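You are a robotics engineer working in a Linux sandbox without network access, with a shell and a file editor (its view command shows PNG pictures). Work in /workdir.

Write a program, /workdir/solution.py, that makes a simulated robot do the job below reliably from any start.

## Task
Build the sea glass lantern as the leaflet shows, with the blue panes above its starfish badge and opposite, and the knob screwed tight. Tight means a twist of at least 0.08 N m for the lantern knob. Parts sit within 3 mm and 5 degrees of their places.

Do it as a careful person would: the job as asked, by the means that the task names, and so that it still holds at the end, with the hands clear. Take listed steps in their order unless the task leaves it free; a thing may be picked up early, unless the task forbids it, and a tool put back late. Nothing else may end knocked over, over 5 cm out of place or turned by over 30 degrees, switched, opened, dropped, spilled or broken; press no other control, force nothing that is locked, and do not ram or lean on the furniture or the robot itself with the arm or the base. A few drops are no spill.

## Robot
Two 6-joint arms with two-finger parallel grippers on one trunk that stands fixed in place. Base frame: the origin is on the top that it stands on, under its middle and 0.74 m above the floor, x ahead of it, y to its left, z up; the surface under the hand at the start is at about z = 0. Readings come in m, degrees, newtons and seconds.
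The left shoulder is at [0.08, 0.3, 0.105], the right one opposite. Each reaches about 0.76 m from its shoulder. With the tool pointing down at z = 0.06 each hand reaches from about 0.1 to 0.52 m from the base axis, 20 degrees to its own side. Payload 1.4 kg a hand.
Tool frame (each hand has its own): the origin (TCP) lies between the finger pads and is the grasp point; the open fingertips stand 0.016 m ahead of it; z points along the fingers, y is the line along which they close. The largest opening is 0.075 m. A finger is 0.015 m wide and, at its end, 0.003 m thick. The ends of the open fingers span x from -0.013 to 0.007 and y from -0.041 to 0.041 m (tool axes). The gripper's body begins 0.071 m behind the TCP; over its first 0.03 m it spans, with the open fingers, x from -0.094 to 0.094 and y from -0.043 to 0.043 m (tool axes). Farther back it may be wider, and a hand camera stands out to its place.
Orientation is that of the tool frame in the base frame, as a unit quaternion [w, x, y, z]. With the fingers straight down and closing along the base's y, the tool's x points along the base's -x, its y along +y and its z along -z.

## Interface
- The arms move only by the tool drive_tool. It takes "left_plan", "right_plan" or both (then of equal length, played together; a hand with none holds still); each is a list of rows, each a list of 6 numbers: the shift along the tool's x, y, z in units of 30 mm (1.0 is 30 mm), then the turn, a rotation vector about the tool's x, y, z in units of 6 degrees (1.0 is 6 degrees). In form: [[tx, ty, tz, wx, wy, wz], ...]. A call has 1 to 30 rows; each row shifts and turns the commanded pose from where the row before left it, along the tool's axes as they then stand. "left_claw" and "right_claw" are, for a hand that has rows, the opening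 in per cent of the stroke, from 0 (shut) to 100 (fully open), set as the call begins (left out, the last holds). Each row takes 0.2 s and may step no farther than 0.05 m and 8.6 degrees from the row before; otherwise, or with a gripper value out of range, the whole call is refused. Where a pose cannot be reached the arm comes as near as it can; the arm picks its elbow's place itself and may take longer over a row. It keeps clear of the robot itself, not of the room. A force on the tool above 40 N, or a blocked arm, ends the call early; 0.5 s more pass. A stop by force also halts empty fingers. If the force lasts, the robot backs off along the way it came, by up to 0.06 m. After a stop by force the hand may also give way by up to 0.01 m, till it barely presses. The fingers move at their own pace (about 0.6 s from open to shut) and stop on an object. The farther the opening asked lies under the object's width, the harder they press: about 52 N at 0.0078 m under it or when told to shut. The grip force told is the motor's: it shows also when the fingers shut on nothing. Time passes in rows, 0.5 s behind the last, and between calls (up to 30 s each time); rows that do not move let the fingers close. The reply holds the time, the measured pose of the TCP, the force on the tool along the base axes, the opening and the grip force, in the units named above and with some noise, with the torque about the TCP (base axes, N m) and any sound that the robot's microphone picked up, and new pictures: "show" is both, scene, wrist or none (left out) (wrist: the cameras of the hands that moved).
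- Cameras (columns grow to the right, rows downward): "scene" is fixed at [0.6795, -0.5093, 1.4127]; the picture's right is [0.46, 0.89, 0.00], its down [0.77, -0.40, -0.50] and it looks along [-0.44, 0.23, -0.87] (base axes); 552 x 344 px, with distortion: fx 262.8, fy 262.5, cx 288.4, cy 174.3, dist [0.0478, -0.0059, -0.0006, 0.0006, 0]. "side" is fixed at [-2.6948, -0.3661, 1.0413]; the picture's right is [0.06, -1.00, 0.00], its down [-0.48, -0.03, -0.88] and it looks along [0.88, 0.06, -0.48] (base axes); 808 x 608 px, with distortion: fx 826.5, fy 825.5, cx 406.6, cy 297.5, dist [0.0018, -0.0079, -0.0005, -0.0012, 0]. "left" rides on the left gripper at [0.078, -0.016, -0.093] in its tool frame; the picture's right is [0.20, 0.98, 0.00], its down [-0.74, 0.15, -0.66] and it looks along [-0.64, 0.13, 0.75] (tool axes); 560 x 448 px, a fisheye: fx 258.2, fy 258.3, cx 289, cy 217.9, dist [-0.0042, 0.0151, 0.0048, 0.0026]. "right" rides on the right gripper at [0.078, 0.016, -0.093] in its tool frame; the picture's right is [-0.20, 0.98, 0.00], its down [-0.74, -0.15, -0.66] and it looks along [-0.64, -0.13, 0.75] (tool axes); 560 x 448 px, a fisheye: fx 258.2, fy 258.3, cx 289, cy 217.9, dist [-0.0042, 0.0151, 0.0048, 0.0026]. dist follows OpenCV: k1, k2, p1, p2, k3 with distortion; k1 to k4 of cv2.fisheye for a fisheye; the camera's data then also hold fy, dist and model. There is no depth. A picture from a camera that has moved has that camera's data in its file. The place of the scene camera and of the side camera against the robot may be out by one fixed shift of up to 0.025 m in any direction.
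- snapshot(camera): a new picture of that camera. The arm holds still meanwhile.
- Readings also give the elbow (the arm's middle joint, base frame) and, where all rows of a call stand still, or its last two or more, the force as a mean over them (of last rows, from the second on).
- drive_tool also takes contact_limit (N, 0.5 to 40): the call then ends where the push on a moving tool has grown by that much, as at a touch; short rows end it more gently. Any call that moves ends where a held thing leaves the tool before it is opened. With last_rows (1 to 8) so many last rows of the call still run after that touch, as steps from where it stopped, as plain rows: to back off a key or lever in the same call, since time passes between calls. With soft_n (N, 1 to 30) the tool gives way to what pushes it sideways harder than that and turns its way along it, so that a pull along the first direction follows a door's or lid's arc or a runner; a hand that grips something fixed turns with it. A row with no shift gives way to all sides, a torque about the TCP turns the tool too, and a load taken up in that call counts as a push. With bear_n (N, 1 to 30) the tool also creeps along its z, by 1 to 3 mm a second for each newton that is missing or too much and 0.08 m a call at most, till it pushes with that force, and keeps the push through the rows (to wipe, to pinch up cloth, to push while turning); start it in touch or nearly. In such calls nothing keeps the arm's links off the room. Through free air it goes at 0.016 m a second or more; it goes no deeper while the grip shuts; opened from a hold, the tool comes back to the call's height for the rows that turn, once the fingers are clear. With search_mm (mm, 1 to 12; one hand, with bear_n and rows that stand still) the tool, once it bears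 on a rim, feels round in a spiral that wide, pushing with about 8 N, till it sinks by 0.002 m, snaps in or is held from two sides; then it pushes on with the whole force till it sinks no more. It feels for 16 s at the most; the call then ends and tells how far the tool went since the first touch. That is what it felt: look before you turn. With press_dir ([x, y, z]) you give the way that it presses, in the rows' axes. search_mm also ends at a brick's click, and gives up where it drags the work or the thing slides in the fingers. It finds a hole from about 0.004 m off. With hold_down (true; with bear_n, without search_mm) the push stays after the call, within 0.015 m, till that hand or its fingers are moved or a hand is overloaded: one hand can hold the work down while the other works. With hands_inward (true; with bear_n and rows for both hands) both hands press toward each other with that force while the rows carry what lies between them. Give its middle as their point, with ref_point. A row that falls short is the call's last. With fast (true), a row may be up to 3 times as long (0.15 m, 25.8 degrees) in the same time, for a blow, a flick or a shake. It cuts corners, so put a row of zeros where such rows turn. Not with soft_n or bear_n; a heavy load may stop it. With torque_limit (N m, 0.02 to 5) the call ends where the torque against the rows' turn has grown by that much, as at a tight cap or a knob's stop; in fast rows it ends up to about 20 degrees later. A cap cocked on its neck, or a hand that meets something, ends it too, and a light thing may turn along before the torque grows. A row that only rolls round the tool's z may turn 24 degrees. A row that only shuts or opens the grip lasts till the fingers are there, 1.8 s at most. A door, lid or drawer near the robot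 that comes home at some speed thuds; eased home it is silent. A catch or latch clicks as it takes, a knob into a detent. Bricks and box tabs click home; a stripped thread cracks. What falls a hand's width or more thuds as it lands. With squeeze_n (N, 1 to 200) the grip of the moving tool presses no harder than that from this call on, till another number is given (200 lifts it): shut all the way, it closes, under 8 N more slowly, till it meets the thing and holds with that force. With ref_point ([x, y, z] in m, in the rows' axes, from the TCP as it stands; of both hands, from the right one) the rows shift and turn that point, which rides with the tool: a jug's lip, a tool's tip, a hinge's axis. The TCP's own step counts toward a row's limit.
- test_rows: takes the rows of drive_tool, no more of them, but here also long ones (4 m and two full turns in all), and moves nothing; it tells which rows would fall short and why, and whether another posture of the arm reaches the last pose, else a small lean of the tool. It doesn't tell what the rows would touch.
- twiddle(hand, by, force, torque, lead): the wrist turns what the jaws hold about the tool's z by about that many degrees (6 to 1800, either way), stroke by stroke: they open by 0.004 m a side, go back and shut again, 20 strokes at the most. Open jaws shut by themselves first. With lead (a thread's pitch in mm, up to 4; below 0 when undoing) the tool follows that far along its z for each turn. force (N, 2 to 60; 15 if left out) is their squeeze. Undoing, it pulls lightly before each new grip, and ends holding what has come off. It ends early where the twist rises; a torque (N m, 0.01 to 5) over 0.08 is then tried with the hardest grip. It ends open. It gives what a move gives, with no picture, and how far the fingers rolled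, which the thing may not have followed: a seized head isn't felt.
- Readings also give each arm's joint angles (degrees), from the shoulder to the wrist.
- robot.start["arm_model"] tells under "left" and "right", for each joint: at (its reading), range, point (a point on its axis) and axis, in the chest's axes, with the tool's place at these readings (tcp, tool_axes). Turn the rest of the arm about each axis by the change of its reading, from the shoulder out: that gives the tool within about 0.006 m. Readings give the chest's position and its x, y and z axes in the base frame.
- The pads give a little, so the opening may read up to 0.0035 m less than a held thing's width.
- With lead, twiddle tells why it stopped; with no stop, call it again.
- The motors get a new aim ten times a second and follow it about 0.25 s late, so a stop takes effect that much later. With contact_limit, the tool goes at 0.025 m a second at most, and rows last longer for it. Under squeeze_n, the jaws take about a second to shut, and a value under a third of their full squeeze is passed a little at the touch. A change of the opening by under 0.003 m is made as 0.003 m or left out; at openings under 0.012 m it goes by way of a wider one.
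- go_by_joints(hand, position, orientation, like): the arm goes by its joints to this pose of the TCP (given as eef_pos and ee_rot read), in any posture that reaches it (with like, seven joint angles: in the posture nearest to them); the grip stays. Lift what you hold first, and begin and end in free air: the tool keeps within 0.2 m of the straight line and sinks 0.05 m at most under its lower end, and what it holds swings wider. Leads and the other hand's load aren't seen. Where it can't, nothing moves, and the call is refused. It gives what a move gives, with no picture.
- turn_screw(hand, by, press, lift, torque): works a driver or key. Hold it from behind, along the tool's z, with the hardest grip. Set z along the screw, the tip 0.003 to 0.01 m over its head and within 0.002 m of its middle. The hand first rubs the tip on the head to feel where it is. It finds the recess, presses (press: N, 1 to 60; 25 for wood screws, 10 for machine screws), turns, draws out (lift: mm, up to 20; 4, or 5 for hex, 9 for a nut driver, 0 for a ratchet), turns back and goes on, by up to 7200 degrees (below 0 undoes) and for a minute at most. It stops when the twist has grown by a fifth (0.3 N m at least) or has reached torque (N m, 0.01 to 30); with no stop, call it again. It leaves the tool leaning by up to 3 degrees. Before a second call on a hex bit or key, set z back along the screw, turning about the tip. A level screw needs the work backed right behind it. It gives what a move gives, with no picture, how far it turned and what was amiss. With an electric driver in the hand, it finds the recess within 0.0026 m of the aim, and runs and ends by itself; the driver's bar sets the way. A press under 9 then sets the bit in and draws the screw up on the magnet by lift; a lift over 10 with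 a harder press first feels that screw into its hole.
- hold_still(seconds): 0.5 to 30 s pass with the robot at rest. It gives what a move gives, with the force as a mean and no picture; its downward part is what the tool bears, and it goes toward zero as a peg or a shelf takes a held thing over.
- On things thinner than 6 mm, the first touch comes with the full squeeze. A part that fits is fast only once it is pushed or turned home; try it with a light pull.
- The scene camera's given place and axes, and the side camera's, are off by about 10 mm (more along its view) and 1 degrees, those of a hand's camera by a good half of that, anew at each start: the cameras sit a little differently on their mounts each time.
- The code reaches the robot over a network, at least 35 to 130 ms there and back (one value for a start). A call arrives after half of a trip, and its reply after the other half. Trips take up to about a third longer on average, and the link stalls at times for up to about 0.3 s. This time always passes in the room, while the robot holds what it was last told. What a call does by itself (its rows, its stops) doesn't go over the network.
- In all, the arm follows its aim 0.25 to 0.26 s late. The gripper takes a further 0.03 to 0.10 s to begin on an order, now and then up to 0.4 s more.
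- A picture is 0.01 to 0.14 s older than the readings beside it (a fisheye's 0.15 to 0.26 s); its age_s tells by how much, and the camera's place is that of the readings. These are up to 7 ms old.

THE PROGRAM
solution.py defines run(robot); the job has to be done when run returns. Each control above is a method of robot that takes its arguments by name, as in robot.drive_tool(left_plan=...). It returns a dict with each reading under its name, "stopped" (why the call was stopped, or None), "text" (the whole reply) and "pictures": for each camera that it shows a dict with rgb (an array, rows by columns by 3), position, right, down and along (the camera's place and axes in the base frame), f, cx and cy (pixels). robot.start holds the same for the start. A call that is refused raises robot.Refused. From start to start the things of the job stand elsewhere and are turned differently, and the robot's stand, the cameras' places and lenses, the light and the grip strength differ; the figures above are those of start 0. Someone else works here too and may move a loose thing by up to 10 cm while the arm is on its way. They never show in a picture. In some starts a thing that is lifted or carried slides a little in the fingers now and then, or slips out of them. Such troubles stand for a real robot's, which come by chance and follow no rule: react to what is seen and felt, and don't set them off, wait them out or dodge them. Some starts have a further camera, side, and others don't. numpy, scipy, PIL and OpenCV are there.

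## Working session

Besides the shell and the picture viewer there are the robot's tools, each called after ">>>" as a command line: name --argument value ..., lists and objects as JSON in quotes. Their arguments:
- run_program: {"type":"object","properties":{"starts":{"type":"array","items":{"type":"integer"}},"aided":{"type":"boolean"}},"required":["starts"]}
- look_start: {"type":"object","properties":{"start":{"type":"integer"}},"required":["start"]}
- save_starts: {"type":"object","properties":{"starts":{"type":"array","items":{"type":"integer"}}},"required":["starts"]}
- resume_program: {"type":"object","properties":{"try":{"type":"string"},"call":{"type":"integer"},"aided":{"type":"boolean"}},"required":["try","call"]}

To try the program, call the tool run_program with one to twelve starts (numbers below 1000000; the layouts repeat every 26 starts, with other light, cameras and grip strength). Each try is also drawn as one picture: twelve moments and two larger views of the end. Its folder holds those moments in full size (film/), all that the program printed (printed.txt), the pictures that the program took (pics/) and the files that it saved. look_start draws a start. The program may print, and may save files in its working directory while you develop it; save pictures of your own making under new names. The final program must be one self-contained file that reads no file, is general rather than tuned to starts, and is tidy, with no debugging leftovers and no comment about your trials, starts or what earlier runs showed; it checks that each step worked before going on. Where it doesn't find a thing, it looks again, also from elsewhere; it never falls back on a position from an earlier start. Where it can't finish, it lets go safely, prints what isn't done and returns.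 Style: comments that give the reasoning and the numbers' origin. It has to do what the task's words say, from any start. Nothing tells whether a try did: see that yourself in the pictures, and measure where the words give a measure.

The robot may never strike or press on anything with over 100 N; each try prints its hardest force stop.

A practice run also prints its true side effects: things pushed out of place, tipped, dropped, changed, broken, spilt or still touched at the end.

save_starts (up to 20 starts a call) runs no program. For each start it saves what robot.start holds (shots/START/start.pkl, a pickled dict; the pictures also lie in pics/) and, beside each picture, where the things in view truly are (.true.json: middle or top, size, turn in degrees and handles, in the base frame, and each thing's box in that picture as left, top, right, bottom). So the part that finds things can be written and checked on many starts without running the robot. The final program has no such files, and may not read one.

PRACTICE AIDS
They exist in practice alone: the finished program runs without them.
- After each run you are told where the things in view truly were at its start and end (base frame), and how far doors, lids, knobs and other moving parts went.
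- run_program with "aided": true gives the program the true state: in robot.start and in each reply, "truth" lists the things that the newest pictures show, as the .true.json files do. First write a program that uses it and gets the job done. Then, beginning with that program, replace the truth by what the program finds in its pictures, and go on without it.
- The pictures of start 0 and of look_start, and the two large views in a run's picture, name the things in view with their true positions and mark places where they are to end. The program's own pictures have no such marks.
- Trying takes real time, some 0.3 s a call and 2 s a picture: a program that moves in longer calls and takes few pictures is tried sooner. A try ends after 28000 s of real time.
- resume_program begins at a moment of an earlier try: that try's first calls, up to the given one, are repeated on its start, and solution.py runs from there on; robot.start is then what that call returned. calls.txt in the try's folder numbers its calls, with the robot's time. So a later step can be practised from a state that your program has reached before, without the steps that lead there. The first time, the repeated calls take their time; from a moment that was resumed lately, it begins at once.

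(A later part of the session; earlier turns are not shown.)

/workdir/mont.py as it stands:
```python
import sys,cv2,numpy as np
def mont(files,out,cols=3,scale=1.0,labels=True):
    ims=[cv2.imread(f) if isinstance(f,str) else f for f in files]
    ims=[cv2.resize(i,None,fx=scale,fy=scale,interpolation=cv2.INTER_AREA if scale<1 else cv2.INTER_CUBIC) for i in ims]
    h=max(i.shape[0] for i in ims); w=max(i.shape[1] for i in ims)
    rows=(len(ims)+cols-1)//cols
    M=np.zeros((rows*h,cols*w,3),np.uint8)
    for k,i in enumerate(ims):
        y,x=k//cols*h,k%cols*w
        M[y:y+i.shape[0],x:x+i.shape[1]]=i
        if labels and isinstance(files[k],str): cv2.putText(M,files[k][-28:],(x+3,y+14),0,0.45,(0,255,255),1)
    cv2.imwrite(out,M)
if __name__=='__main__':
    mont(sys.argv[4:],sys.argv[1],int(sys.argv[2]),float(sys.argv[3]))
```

```bash
cd /workdir; ls -la; ls src runs; wc -l src/*.py *.py
```

```text
total 4064
drwxr-xr-x  8 agent agent   4096 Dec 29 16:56 .
drwxr-xr-x 22 root  root    4096 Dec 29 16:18 ..
-rw-r--r--  1 agent agent   4143 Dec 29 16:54 ba.py
-rw-r--r--  1 agent agent 814249 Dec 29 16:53 cal1.pkl
-rw-r--r--  1 agent agent 814433 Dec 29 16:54 cal1b.pkl
-rw-r--r--  1 agent agent 818593 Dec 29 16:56 cal1c.pkl
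-rw-r--r--  1 agent agent 814130 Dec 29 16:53 cal3.pkl
-rw-r--r--  1 agent agent 814314 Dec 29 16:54 cal3b.pkl
-rw-r--r--  1 agent agent   1117 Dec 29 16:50 dev0.py
-rw-r--r--  1 agent agent   2548 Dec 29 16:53 dev1.py
-rw-r--r--  1 agent agent    742 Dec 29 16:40 mont.py
drwxr-xr-x  2 agent agent   4096 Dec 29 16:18 pics
drwxr-xr-x  6 agent agent   4096 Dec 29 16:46 runs
-rw-r--r--  1 agent agent   5931 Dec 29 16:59 shapes_dev.py
drwxr-xr-x 42 agent agent   4096 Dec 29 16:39 shots
-rw-r--r--  1 agent agent   5418 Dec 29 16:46 solution.py
drwxr-xr-x  2 agent agent   4096 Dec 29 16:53 src
drwxr-xr-x  3 agent agent   4096 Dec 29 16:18 start0
-rw-r--r--  1 agent agent   1379 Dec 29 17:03 t.py
-rw-r--r--  1 agent agent    963 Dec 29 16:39 tab.py
drwxr-xr-x  2 agent agent   4096 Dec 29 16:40 v
runs:
002_start1
004_start1
005_start1
005_start3

src:
a_geom.py
b_shape.py
base0.py
c_view.py
e1.py
e2.py
mov0.py
   85 src/a_geom.py
  117 src/b_shape.py
   37 src/base0.py
   61 src/c_view.py
   23 src/e1.py
   42 src/e2.py
   32 src/mov0.py
   68 ba.py
   24 dev0.py
   53 dev1.py
   14 mont.py
  106 shapes_dev.py
  111 solution.py
   21 t.py
   14 tab.py
  808 total
```

```bash
cd /workdir; cat src/a_geom.py src/b_shape.py src/c_view.py
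```

```text
import cv2
import numpy as np
from scipy.spatial import ConvexHull, cKDTree
from scipy.spatial.transform import Rotation

MM = 0.001
DEG = np.pi / 180
EX, EY, EZ = np.eye(3)


# ----------------------------------------------------------------------------------------------
# Poses. A pose is a 4 x 4 matrix; a twist is (shift, rotation vector).
# ----------------------------------------------------------------------------------------------

def rot(vector):
    return cv2.Rodrigues(np.asarray(vector, float))[0]


def rotvec(R):
    return Rotation.from_matrix(R).as_rotvec()


def pose(position=(0, 0, 0), R=None):
    T = np.eye(4)
    T[:3, 3] = position
    if R is not None:
        T[:3, :3] = R
    return T


def shift(x=0.0, y=0.0, z=0.0):
    return pose((x, y, z))


def spin(degrees, axis=EZ):
    return pose(R=rot(np.asarray(axis) * degrees * DEG))


def inv(T):
    return pose(-T[:3, :3].T @ T[:3, 3], T[:3, :3].T)


def apply(T, points):
    return np.asarray(points, float) @ T[:3, :3].T + T[:3, 3]


def from_twist(twist):
    return pose(twist[:3], rot(twist[3:]))


def to_twist(T):
    return np.r_[T[:3, 3], rotvec(T[:3, :3])]


def adjoint(T):
    """Carries a twist from T's own axes into the axes that T is given in."""
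    A = np.zeros((6, 6))
    A[:3, :3] = A[3:, 3:] = T[:3, :3]
    A[:3, 3:] = np.cross(T[:3, 3], T[:3, :3].T).T
    return A


def unit(v):
    v = np.asarray(v, float)
    return v / (np.linalg.norm(v, axis=-1, keepdims=True) + 1e-12)


def wrap(degrees, period=360.0):
    return (degrees + period / 2) % period - period / 2


def heading(v):
    return np.arctan2(v[1], v[0]) / DEG


def angle_between(a, b):
    return np.arccos(np.clip(unit(a) @ unit(b), -1, 1)) / DEG


def blend(A, B, share):
    """The pose that lies this share of the way from A to B."""
    turn = rotvec(B[:3, :3] @ A[:3, :3].T)
    return pose(A[:3, 3] + share * (B[:3, 3] - A[:3, 3]), rot(share * turn) @ A[:3, :3])


# ----------------------------------------------------------------------------------------------
# Shapes: convex solids (for hiding and for collisions) and edges (to be matched in pictures).
# ----------------------------------------------------------------------------------------------

class Shape:
    """Built from measures in mm, kept in m. `dark` is the side of an edge known to be darker."""

    def __init__(self):
        self.solids = []                # (plane normals, plane offsets, corners)
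        self.mantles = []               # round walls, whose outline depends on the view
        self.points, self.tangents, self.dark = (np.zeros((0, 3)) for _ in range(3))
        self.line = np.zeros(0, int)    # which edge each point belongs to
        self.lines = 0

    def solid(self, corners):
        corners = np.array(corners, float) * MM
        planes = np.unique(ConvexHull(corners).equations.round(7), axis=0)
        self.solids.append((planes[:, :3], -planes[:, 3], corners))

    def block(self, x, y, z):
        self.solid([(a, b, c) for a in x for b in y for c in z])

    def drum(self, *rims):
        """A convex round solid through rims given as (radius, z)."""
        a = np.arange(16) * np.pi / 8
        self.solid([(r * np.cos(t), r * np.sin(t), z) for r, z in rims for t in a])

    def tube(self, inner, outer, z):
        for k in range(8):
            a = (k + np.array([0, 0.5, 1])) * np.pi / 4
            wall = [(outer, t) for t in a] + [(inner / np.cos(np.pi / 8), t) for t in a[::2]]
            self.solid([(r * np.cos(t), r * np.sin(t), h) for r, t in wall for h in z])

    def _add(self, points, tangents, dark):
        self.points = np.vstack([self.points, points * MM])
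        self.tangents = np.vstack([self.tangents, np.broadcast_to(unit(tangents), points.shape)])
        self.dark = np.vstack([self.dark, np.broadcast_to(dark, points.shape)])
        self.line = np.r_[self.line, np.full(len(points), self.lines)]
        self.lines += 1

    def edge(self, a, b, count, dark=(0, 0, 0)):
        a, b = np.array(a, float), np.array(b, float)
        share = (np.arange(count) + 1.0) / (count + 1)
        self._add(a + share[:, None] * (b - a), b - a, np.array(dark, float))

    def square(self, half, z, count, at=(0, 0), dark=0):
        """The four sides of a level square; dark is +1 for darker inside, -1 for outside."""
        for k in range(4):
            out, side = rot(EZ * k * np.pi / 2)[:, :2].T
            middle = np.array([*at, z]) + half * out
            self.edge(middle - half * side, middle + half * side, count, -dark * out)

    def uprights(self, half, z, count):
        for x, y in ((1, 1), (1, -1), (-1, 1), (-1, -1)):
            self.edge((x * half, y * half, z[0]), (x * half, y * half, z[1]), count)

    def circle(self, radius, z, count, dark=0):
        for a in np.split(np.arange(count) * 2 * np.pi / count, 4):
            out = np.c_[np.cos(a), np.sin(a), 0 * a]
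            self._add(radius * out + z * EZ, np.cross(EZ, out), -dark * out)

    def mantle(self, low, high, count):
        """The wall between two rims, each (radius, z)."""
        self.mantles.append((np.array(low) * MM, np.array(high) * MM, count))

    def edges(self, eye):
        """Points, tangents, dark sides and edge numbers, with the outlines as seen from eye."""
        parts = [(self.points, self.tangents, self.dark, self.line)]
        for k, ((r0, z0), (r1, z1), count) in enumerate(self.mantles):
            # The line of sight grazes a cone where it lies in the cone's tangent plane.
            reach = (r0 + (r1 - r0) * (eye[2] - z0) / (z1 - z0)) / (np.hypot(*eye[:2]) + 1e-9)
            for side in (0, 1):
                a = np.arctan2(eye[1], eye[0]) + (2 * side - 1) * np.arccos(np.clip(reach, -1, 1))
                out = np.array([np.cos(a), np.sin(a), 0])
                low, high = r0 * out + z0 * EZ, r1 * out + z1 * EZ
                points = low + np.outer((np.arange(count) + 1.0) / (count + 1), high - low)
                if abs(reach) > 0.9:
                    points = points * 0 + (z0 + z1) / 2 * EZ
                parts.append((points, np.tile(unit(high - low), (count, 1)), points * 0,
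                              np.full(count, self.lines + 2 * k + side)))
        return [np.concatenate(column) for column in zip(*parts)]

    def finish(self):
        """Packs the solids into arrays, padded with planes that cut nothing."""
        most = max(len(s[1]) for s in self.solids)
        self.normals = np.zeros((len(self.solids), most, 3), np.float32)
        self.offsets = np.ones((len(self.solids), most), np.float32)
        for k, (normals, offsets, _) in enumerate(self.solids):
            self.normals[k, :len(offsets)], self.offsets[k, :len(offsets)] = normals, offsets
        self.corners = np.vstack([s[2] for s in self.solids])
        self.middle = (self.corners.min(0) + self.corners.max(0)) / 2
        self.radius = np.linalg.norm(self.corners - self.middle, axis=1).max()
        return self

    def hides(self, eye, points, grow):
        """Which points lie behind or in the shape, grown by `grow`, as seen from eye."""
        rays = points - eye
        share = np.clip(rays @ (self.middle - eye) / (rays * rays).sum(1), 0, 1)
        miss = np.linalg.norm(eye + share[:, None] * rays - self.middle, axis=1)
        near = np.flatnonzero(miss < self.radius + 2 * abs(grow))
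        hidden = np.zeros(len(points), bool)
        if len(near):
            room = (self.offsets + grow - self.normals @ eye).astype(np.float32)[..., None]
            slope = self.normals @ rays[near].T.astype(np.float32)
            slope[slope == 0] = 1e-12
            cut = room / slope
            enter = np.maximum(np.where(slope < 0, cut, 0).max(1), 0)
            leave = np.minimum(np.where(slope > 0, cut, 1).min(1), 1)
            hidden[near] = (enter < leave).any(0)
        return hidden

    def distance(self, points):
        """A lower bound of each point's distance from the shape; below zero inside."""
        gaps = self.normals @ points.T.astype(np.float32) - self.offsets[..., None]
        return gaps.max(1).min(0)


# ----------------------------------------------------------------------------------------------
# Pictures of a hand's fisheye camera.
# ----------------------------------------------------------------------------------------------

class Picture:
    def __init__(self, data):
        self.focal = np.array([data["f"], data.get("fy", data["f"])])
        self.centre = np.array([data["cx"], data["cy"]])
        self.dist = np.array(data["dist"], float)
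        self.rgb = np.asarray(data["rgb"], np.float32)[..., :3]
        # Edges are sought in brightness and two colour differences. Shading and wood grain
        # hardly show in the latter, so they count a little more.
        mix = np.array([[0.3, 0.5, 0.2], [0.9, -0.9, 0], [0.45, 0.45, -0.9]], np.float32)
        self.channels = self.rgb @ mix.T
        rows, columns = np.indices(self.rgb.shape[:2])
        lit = cv2.blur(self.rgb.max(2), (3, 3)) > 12
        rim = np.hypot(columns - self.centre[0], rows - self.centre[1]) > 0.95 * self.focal[0]
        self.valid = cv2.erode((lit | ~rim).astype(np.uint8), np.ones((7, 7), np.uint8),
                               borderValue=0, borderType=cv2.BORDER_CONSTANT)

    def project(self, X):
        """Pixels of points given in the camera's axes."""
        r = np.hypot(X[..., 0], X[..., 1]) + 1e-12
        t = np.minimum(np.arctan2(r, X[..., 2]), 1.6)
        t2, k = t * t, self.dist
        scale = t * (1 + t2 * (k[0] + t2 * (k[1] + t2 * (k[2] + t2 * k[3])))) / r
        return self.centre + self.focal * X[..., :2] * scale[..., None]

    def rays(self, pixels):
        xy = (np.asarray(pixels, float) - self.centre) / self.focal
        d = np.linalg.norm(xy, axis=-1) + 1e-12
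        t, k = d, self.dist
        for _ in range(8):
            t2 = t * t
            t = d / (1 + t2 * (k[0] + t2 * (k[1] + t2 * (k[2] + t2 * k[3]))))
        return np.concatenate([xy * (np.sin(t) / d)[..., None], np.cos(t)[..., None]], -1)

    def at(self, image, pixels):
        """The image's values at the nearest pixels; zero outside."""
        x, y = np.rint(pixels[..., 0]).astype(int), np.rint(pixels[..., 1]).astype(int)
        inside = (x >= 0) & (y >= 0) & (x < image.shape[1]) & (y < image.shape[0])
        values = image[np.where(inside, y, 0), np.where(inside, x, 0)]
        values[~inside] = 0
        return values

    def steps(self, pixels, normals, dark, reach):
        """How sharply the picture changes across each edge point, in half pixels from -reach to
        +reach, in grey levels per pixel. A step of the wrong sense counts as none."""
        across = np.arange(-2 * reach - 3, 2 * reach + 4) / 2
        total = 0
        for along in (-1.2, 0, 1.2):
            spots = (pixels + along * normals[:, ::-1] * (1, -1))[:, None] \
                + across[:, None] * normals[:, None]
            total = total + cv2.remap(self.channels, spots.astype(np.float32), None,
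                                      cv2.INTER_CUBIC, borderMode=cv2.BORDER_REPLICATE)
        kernel = np.array([[-0.5, -1.5, -2, 0, 2, 1.5, 0.5]], np.float32) / 19.5
        change = cv2.filter2D(total, -1, kernel)[:, 3:-3]
        size = np.linalg.norm(change, axis=2)
        return np.where(change[..., 0] * dark[:, None] > 0, 0, size)
```

```bash
cd /workdir; cat src/base0.py src/mov0.py src/e2.py dev1.py shapes_dev.py
```

```text
import numpy as np, pickle, json, cv2
from scipy.spatial.transform import Rotation as Rot
def rotv(v): return Rot.from_rotvec(v).as_matrix()
def vrot(R): return Rot.from_matrix(R).as_rotvec()
def quat2R(q): return Rot.from_quat([q[1],q[2],q[3],q[0]]).as_matrix()
def Rz(d): return rotv([0,0,np.radians(d)])
def Ry(d): return rotv([0,np.radians(d),0])
def Rx(d): return rotv([np.radians(d),0,0])
DOWN=np.diag([-1.,1,-1])
class Kin:
    def __init__(s,m,chest):
        k=[0,1,3,4,5,6]
        s.at=np.array(m['at'])[k]; s.rng=np.array(m['range'])[k]
        s.pt=np.array(m['point'])[k]+chest; s.ax=np.array(m['axis'])[k]
        s.ax/=np.linalg.norm(s.ax,axis=1)[:,None]
        s.tcp=np.array(m['tcp'])+chest
        U,_,V=np.linalg.svd(np.array(m['tool_axes']).T); s.R=U@V
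    def fk(s,q,full=False):
        R=np.eye(3);t=np.zeros(3);P=[];A=[]
        for i in range(6):
            P.append(R@s.pt[i]+t);A.append(R@s.ax[i])
            Ri=rotv(s.ax[i]*np.radians(q[i]-s.at[i]))
            t=t+R@(s.pt[i]-Ri@s.pt[i]);R=R@Ri
        p=R@s.tcp+t
        if full: return p,R@s.R,np.array(P),np.array(A)
        return p,R@s.R
    def ik(s,p,R,q0,n=60):
        q=np.array(q0,float)
        for _ in range(n):
            pp,RR,P,A=s.fk(q,True)
            e=np.r_[p-pp,0.2*vrot(R@RR.T)]
            if np.abs(e).max()<1e-5: break
            J=np.r_[np.cross(A,pp-P).T,0.2*A.T]
            dq=np.degrees(J.T@np.linalg.solve(J@J.T+1e-5*np.eye(6),e))
            dq*=min(1,20/np.abs(dq).max())
            q=np.clip(q+dq,s.rng[:,0],s.rng[:,1])
        return q,np.linalg.norm(e)
class Bot:
    def __init__(s,robot):
        s.r=robot; s.last=robot.start; s.log=[]
        st=robot.start
        s.kin={h:Kin(st['arm_model'][h],np.array(st['chest position'])) for h in('left','right')}
        s.cmd={h:s.pose(h) for h in('left','right')}
    def pose(s,h): return np.array(s.last[h+'_eef_pos']),quat2R(s.last[h+'_ee_rot'])
    def q(s,h): return np.array(s.last[h+'_joint angles'])[[0,1,3,4,5,6]]
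    def note(s,r,tag=''):
        s.last=r; s.log.append({**{k:v for k,v in r.items() if k!='pictures'},'tag':tag,'cmd':dict(s.cmd),'pics':{c:{a:b for a,b in p.items() if a!='rgb'} for c,p in r.get('pictures',{}).items()}})
        return r
    def rows(s,p0,R0,p1,R1,step=0.03,ang=6):
        w=vrot(R1@R0.T); n=int(max(1,np.ceil(np.linalg.norm(p1-p0)/step),np.ceil(np.degrees(np.linalg.norm(w))/ang)))
        out=[];pa,Ra=p0,R0
        for i in range(1,n+1):
            pb=p0+(p1-p0)*i/n;Rb=rotv(w*i/n)@R0
            out.append([*(Ra.T@(pb-pa)/0.03),*(np.degrees(vrot(Ra.T@Rb))/6)]);pa,Ra=pb,Rb
        return [[float(x) for x in r] for r in out]
    def go(s,h,p,R,tail=2,src='cmd',step=0.03,ang=6,tag='',**kw):
        p=np.array(p,float)
        p0,R0=s.cmd[h] if src=='cmd' else s.pose(h)
        rows=s.rows(p0,R0,p,R,step,ang)+[[0.]*6]*tail
        s.cmd[h]=(p,R)
        while rows:
            k=dict(kw)
            if len(rows)>30: k.pop('show',None)
            r=s.note(s.r.drive_tool(**{h+'_plan':rows[:30]},**k),tag);rows=rows[30:]
        pp,RR=s.pose(h)
        print(tag,h,'err mm',np.round((pp-p)*1e3,1),'deg',np.round(np.degrees(vrot(RR@R.T)),1),'F',r[h+'_ft_force'],'q',s.q(h),r['stopped'])
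        return r
    def save(s): pickle.dump(s.log,open('log.pkl','wb'))
def tool(az,tilt,roll=0): return Rz(az)@Ry(-tilt)@DOWN@Rz(roll)
def uv(u,v,z): return np.array([(u+v)/2**.5,(v-u)/2**.5,z])
def sample(b,h,n,seed,box,tilts,daz):
    rng=np.random.default_rng(seed);k=b.kin[h];out=[]
    sh=np.array([0.06,0.3 if h=='left' else -0.3])
    while len(out)<n:
        p=uv(*[rng.uniform(*x) for x in box])
        az=np.degrees(np.arctan2(p[1]-sh[1],p[0]-sh[0]))
        R=tool(az+rng.uniform(-daz,daz),rng.uniform(*tilts),rng.uniform(-35,35))
        q,e=k.ik(p,R,k.at)
        if e>1e-4 or (q<k.rng[:,0]+4).any() or (q>k.rng[:,1]-4).any(): continue
        c=p+R@[0.085,0,-0.09]
        if c[2]<0.18 or np.hypot(*c[:2])<0.14: continue
        d=R.T@(np.array([0.398,-0.175,0.03])-c);d/=np.linalg.norm(d)
        if d@[-0.64,0,0.75]<np.cos(np.radians(42)) or d[0]<-0.55: continue
        out.append((p,R,q))
    cur=b.q(h);res=[]
    while out:
        i=int(np.argmin([np.abs(o[2]-cur).sum() for o in out]));res.append(out.pop(i));cur=res[-1][2]
    return res
def run(robot):
    b=Bot(robot)
    h='right'
    b.go(h,[0.36,-0.28,0.2],tool(10,25),tag='up')
    b.go(h,[0.36,-0.2,0.3],tool(35,75),tag='wall')
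    for c in (100,80,60,40,20,0,100):
        b.go(h,*b.cmd[h],tail=5,right_claw=c,show='wrist',tag='claw%d'%c)
    b.go(h,[0.36,-0.28,0.2],tool(10,25),tag='up')
    for p,R,q in sample(b,h,40,1,[(0.25,0.55),(0.02,0.26),(0.14,0.25)],(0,45),55):
        b.go(h,p,R,tail=3,show='wrist',tag='cal')
    b.go(h,[0.36,-0.28,0.2],tool(10,25),tag='up')
    b.go(h,[0.3,-0.45,0.2],tool(-30,25),tag='up')
    h='left'
    b.go(h,[0.28,0.28,0.22],tool(-5,25),tag='up')
    b.go(h,[0.2,0.15,0.22],tool(-45,25),tag='up')
    for p,R,q in sample(b,h,16,2,[(0.2,0.42),(0.1,0.24),(0.15,0.25)],(15,55),30):
        b.go(h,p,R,tail=3,show='wrist',tag='cal')
    b.go(h,[0.27,0.0,0.24],tool(-55,45),tag='obs')
    for p,R in (([0.38,-0.17,0.14],tool(35,0)),([0.38,-0.17,0.14],tool(-55,0)),([0.38,-0.17,0.14],tool(35,35)),([0.38,-0.17,0.14],tool(80,0))):
        b.go('right',[0.36,-0.2,0.15],R)
        b.go('right',p,R,show='wrist',tag='side')
        b.note(robot.snapshot(camera='left'),'obs')
    b.save()
import pickle,glob,os,json,sys,time
for f in ('a_geom','b_shape','c_view'): exec(open(f'/workdir/src/{f}.py').read())
from mont import mont
np.set_printoptions(precision=4,suppress=True,linewidth=190)
def load(run):
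    log=pickle.load(open(f'{run}/log.pkl','rb'))
    files={c:sorted(glob.glob(f'{run}/pics/*_{c}.png'))[1:] for c in('left','right')}
    out=[];k={'left':0,'right':0}
    for l in log:
        for c,p in l['pics'].items():
            if c in k:
                f=files[c][k[c]];k[c]+=1
                out.append(dict(file=f,hand=c,meta=p,l=l))
    return out
def mkpic(d): return Picture({**d['meta'],'rgb':cv2.imread(d['file'])[...,::-1]})
def camT(m):
    R=np.array([m['right'],m['down'],m['along']]).T;U,_,V=np.linalg.svd(R)
    return pose(m['position'],U@V)
def toolT(l,h):
    q=l[h+'_ee_rot'];return pose(l[h+'_eef_pos'],Rotation.from_quat([*q[1:],q[0]]).as_matrix())
def visible(pic,sh,Tco,others,mask=None):
    eye=inv(Tco)[:3,3]
    P,Tn,Dk,L=sh.edges(eye)
    X=apply(Tco,P);x=pic.project(X)
    ok=pic.at(pic.valid if mask is None else mask,x)>0
    i=np.flatnonzero(ok);i=i[~sh.hides(eye,P[i],-0.00015)]
    for s2,T2 in others:
        if len(i)==0: break
        Ti=inv(T2);i=i[~s2.hides(Ti[:3,3],apply(Ti,X[i]),0.0005)]
    t=pic.project(X[i]+1e-4*Tn[i]@Tco[:3,:3].T)-x[i]
    good=np.linalg.norm(t,axis=1)>0.3*1e-4*258/np.linalg.norm(X[i],axis=1)
    i=i[good];t=unit(t[good]);n=np.c_[-t[:,1],t[:,0]]
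    dk=np.sign(((pic.project(X[i]+1e-4*Dk[i]@Tco[:3,:3].T)-x[i])*n).sum(1))
    return i,P[i],x[i],n,dk,L[i]
def match(pic,x,n,dk,reach,thr=2.5):
    S=pic.steps(x,n,dk,reach);s=np.arange(-2*reach,2*reach+1)/2
    pk=np.zeros_like(S,bool);pk[:,1:-1]=(S[:,1:-1]>S[:,:-2])&(S[:,1:-1]>=S[:,2:])
    sc=pk*(S/(S+8))*np.exp(-0.5*(s/(0.6*reach))**2)*(S>thr)
    k=sc.argmax(1).clip(1,len(s)-2);r=np.arange(len(k))
    a,b,c=S[r,k-1],S[r,k],S[r,k+1]
    off=s[k]+0.25*(a-c)/np.minimum(a-2*b+c,-1e-6)
    ok=sc[r,k]>0
    return np.where(ok,off,0),ok*(b/(b+6))
def jac(pic,Tco,P,n):
    X=apply(Tco,P);x=pic.project(X)
    g=np.stack([((pic.project(X+1e-6*Tco[:3,k])-x)*n).sum(1)/1e-6 for k in range(3)],1)
    return np.c_[g,np.cross(P,g)]
def draw(pic,items,scale=2,mask=None,crop=None):
    im=cv2.resize(pic.rgb[...,::-1].astype('u1'),None,fx=scale,fy=scale,interpolation=cv2.INTER_CUBIC)
    for k,(sh,T) in enumerate(items):
        i,P,x,n,dk,L=visible(pic,sh,T,items[:k]+items[k+1:],mask)
        for p in x: cv2.circle(im,tuple(((p+0.5)*scale*16-8).astype(int)),16,(0,0,255),-1,cv2.LINE_AA,4)
    return im
from dev1 import *
def s_base(d):
    s=Shape()
    s.block((-75,75),(-75,75),(0,d['pl']));b=d['b'];z=d['top'];c=d['c'];w=d['w']
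    s.block((-b,b),(-b,b),(d['pl'],z));s.tube(d['ri'],d['ro'],(z,38))
    s.square(75,d['pl'],20);s.square(75,0,12);s.square(b,z,24);s.square(b,d['pl'],16,dark=-1)
    for x in(-c,c):
        for y in(-c,c): s.square(w,z,5,(x,y),dark=1)
    s.circle(d['ri'],38,32);s.circle(d['ro'],38,32);s.circle(d['ri'],z,32,dark=-1);s.circle(d['ro'],z,32,dark=1)
    return s.finish()
d_base=dict(pl=10,b=67,top=32,c=48,w=9,ri=26,ro=30)
d_base.update({'pl': 12.1, 'b': 68.1, 'top': 31.2, 'c': 48.05, 'w': 9.13, 'ri': 25.95, 'ro': 28.7,'rt':38})
def s_base(d):
    s=Shape()
    s.block((-75,75),(-75,75),(0,d['pl']));b=d['b'];z=d['top'];c=d['c'];w=d['w'];rt=d['rt']
    s.block((-b,b),(-b,b),(d['pl'],z));s.tube(d['ri'],d['ro'],(z,rt))
    s.square(75,d['pl'],20);s.square(75,0,12);s.square(b,z,24);s.square(b,d['pl'],16,dark=-1)
    for x in(-c,c):
        for y in(-c,c): s.square(w,z,5,(x,y),dark=1)
    s.circle(d['ri'],rt,32);s.circle(d['ro'],rt,32);s.circle(d['ri'],z,32,dark=-1);s.circle(d['ro'],z,32,dark=1)
    return s.finish()
def rect(s,x,y,z,n):
    s.edge((x[0],y[0],z),(x[1],y[0],z),n[0]);s.edge((x[0],y[1],z),(x[1],y[1],z),n[0])
    s.edge((x[0],y[0],z),(x[0],y[1],z),n[1]);s.edge((x[1],y[0],z),(x[1],y[1],z),n[1])
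d_pb=dict(x0=76,x1=116,y=104,t=8)
def s_pb(d):
    s=Shape();s.block((-130,130),(-120,120),(0,d['t']));rect(s,(-130,130),(-120,120),d['t'],(24,24));rect(s,(-130,130),(-120,120),0,(12,12))
    x=(d['x0'],d['x1']);y=(-d['y'],d['y']);s.block(x,y,(8,24));rect(s,x,y,24,(4,20));rect(s,x,y,d['t'],(4,20))
    return s.finish()
d_nb=dict(x0=-112,x1=-38,w=6,t=8)
def s_nb(d):
    s=Shape();s.block((-130,130),(-120,120),(0,d['t']));rect(s,(-130,130),(-120,120),d['t'],(24,24));rect(s,(-130,130),(-120,120),0,(12,12))
    for y in(-84,-28,28,84):
        s.block((d['x0'],d['x1']),(y-d['w'],y+d['w']),(8,22))
    return s.finish()
d_post=dict(h=9,g=2.5,top=112,pr=3.5,tip=122)
def s_post(d):
    s=Shape();h=d['h'];g=d['g'];t=d['top'];s.block((-h,h),(-h,h),(0,t));s.drum((d['pr'],t),(d['pr'],t+4),(1.5,d['tip']))
    s.uprights(h,(0,t),18)
    for k in range(4):
        o,a=rot(EZ*k*np.pi/2)[:,:2].T
        for e in(-1,1):
            s.edge(h*o+e*g*a+18*EZ,h*o+e*g*a+(t-8)*EZ,14,-e*a)
            s.edge(h*o+e*4*a+t*EZ,h*o+e*h*a+t*EZ,2)
    s.mantle((d['pr'],t),(d['pr'],t+5),3)
    return s.finish()
d_pane=dict(x=42.5,y=2,h=94)
def s_pane(d):
    s=Shape();x,y,h=d['x'],d['y'],d['h'];s.block((-x,x),(-y,y),(0,h))
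    for b in(-y,y):
        s.edge((-x,b,h),(x,b,h),16);s.edge((-x,b,0),(x,b,0),16)
        for a in(-x,x): s.edge((a,b,0),(a,b,h),16)
    return s.finish()
d_frame=dict(o=60,i=35,c=48,w=4.5,h=10)
def s_frame(d):
    s=Shape();o,i,c,h=d['o'],d['i'],d['c'],d['h']
    for e in(-1,1): s.block((-o,o),(e*i,e*o),(0,h));s.block((e*i,e*o),(-i,i),(0,h))
    s.square(o,h,20);s.square(i,h,14);s.square(o,0,14);s.square(i,0,10)
    for x in(-c,c):
        for y in(-c,c): s.square(d['w'],h,3,(x,y),dark=1)
    return s.finish()
d_roof=dict(e=64,z0=6,z1=8,n=20,z2=36,c=16,z3=50,r=2.5,tip=61)
def s_roof(d):
    s=Shape();e,n,c=d['e'],d['n'],d['c']
    s.solid([(x*a,y*a,z) for x in(-1,1) for y in(-1,1) for a,z in((e,d['z0']),(e,d['z1']),(n,d['z2']))])
    s.block((-c,c),(-c,c),(d['z2'],d['z3']));s.drum((d['r'],d['z3']),(d['r'],d['tip']))
    s.square(e,d['z0'],20);s.square(e,d['z1'],20);s.square(c,d['z3'],8);s.square(c,d['z2'],8);s.uprights(c,(d['z2'],d['z3']),4)
    for x in(-1,1):
        for y in(-1,1): s.edge((x*e,y*e,d['z1']),(x*n,y*n,d['z2']),12)
    s.mantle((d['r'],d['z3']),(d['r'],d['tip']),4)
    return s.finish()
d_holder=dict(o=25,i=20,h=22,f=4)
def s_holder(d):
    s=Shape();s.tube(d['i'],d['o'],(0,d['h']));s.drum((d['o'],0),(d['o'],d['f']))
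    s.circle(d['o'],d['h'],40);s.circle(d['i'],d['h'],32);s.circle(d['o'],0,32);s.circle(d['i'],d['f'],24);s.mantle((d['o'],0),(d['o'],d['h']),6)
    return s.finish()
d_candle=dict(r=19,h=44)
def s_candle(d):
    s=Shape();s.drum((d['r'],0),(d['r'],d['h']));s.drum((2,d['h']),(4,d['h']+6),(1,58))
    s.circle(d['r'],d['h'],32);s.circle(d['r'],0,32);s.mantle((d['r'],0),(d['r'],d['h']),10)
    return s.finish()
d_knob=dict(c=10,z1=10,r=14,z2=25,t=9,h=31)
def s_knob(d):
    s=Shape();s.drum((d['c'],0),(d['c'],d['z1']));s.drum((d['r'],d['z1']),(d['r'],d['z2']),(d['t'],d['h']))
    s.circle(d['c'],0,20);s.circle(d['r'],d['z1'],24);s.circle(d['r'],d['z2'],24);s.circle(d['t'],d['h'],16)
    s.mantle((d['c'],0),(d['c'],d['z1']),3);s.mantle((d['r'],d['z1']),(d['r'],d['z2']),5);s.mantle((d['r'],d['z2']),(d['t'],d['h']),2)
    return s.finish()
def truth(s):
    th={}
    for f in glob.glob(f'/workdir/shots/{s}/pics/*.true.json'):
        for t in json.load(open(f))['things']: th[(t['name'],tuple(t['centre']))]=t
    return list(th.values())
KIND={'lantern base':(s_base,d_base),'lantern post board':(s_pb,d_pb),'lantern pane board':(s_nb,d_nb),'lantern post':(s_post,d_post),'blue mosaic pane':(s_pane,d_pane),'green mosaic pane':(s_pane,d_pane),'lantern top frame':(s_frame,d_frame),'lantern roof':(s_roof,d_roof),'brass candle holder':(s_holder,d_holder),'battery candle':(s_candle,d_candle),'lantern knob':(s_knob,d_knob)}
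def world(s,tag=None):
    objs={}
    for k,t in enumerate(truth(s)):
        if t['tilt'] or t['name'] not in KIND: continue
        f,d=KIND[t['name']]
        z=0 if 'base' in t['name'] or 'board' in t['name'] else 0.008
        objs[f'{t["name"].split()[-1]}{k}_{s}']=dict(f=f,d=d,free=[],T=pose((*t['centre'][:2],z))@spin(t['yaw']),sig=[1e-3,1e-3,1e-5,1e-4,1e-4,0.01],set=tag)
        if f is s_base: objs[list(objs)[-1]]['sig']=[1e-6]*6
    return objs
def nominal(h):
    s=-1 if h=='left' else 1
    p=np.array([.078,s*.016,-.093]);z=unit(np.array([-0.6432,-s*0.1327,0.7541]));x=unit(np.array([-s*0.2027,0.9792,0]));x=unit(x-z*(x@z))
    return pose(p,np.c_[x,np.cross(z,x),z])
```

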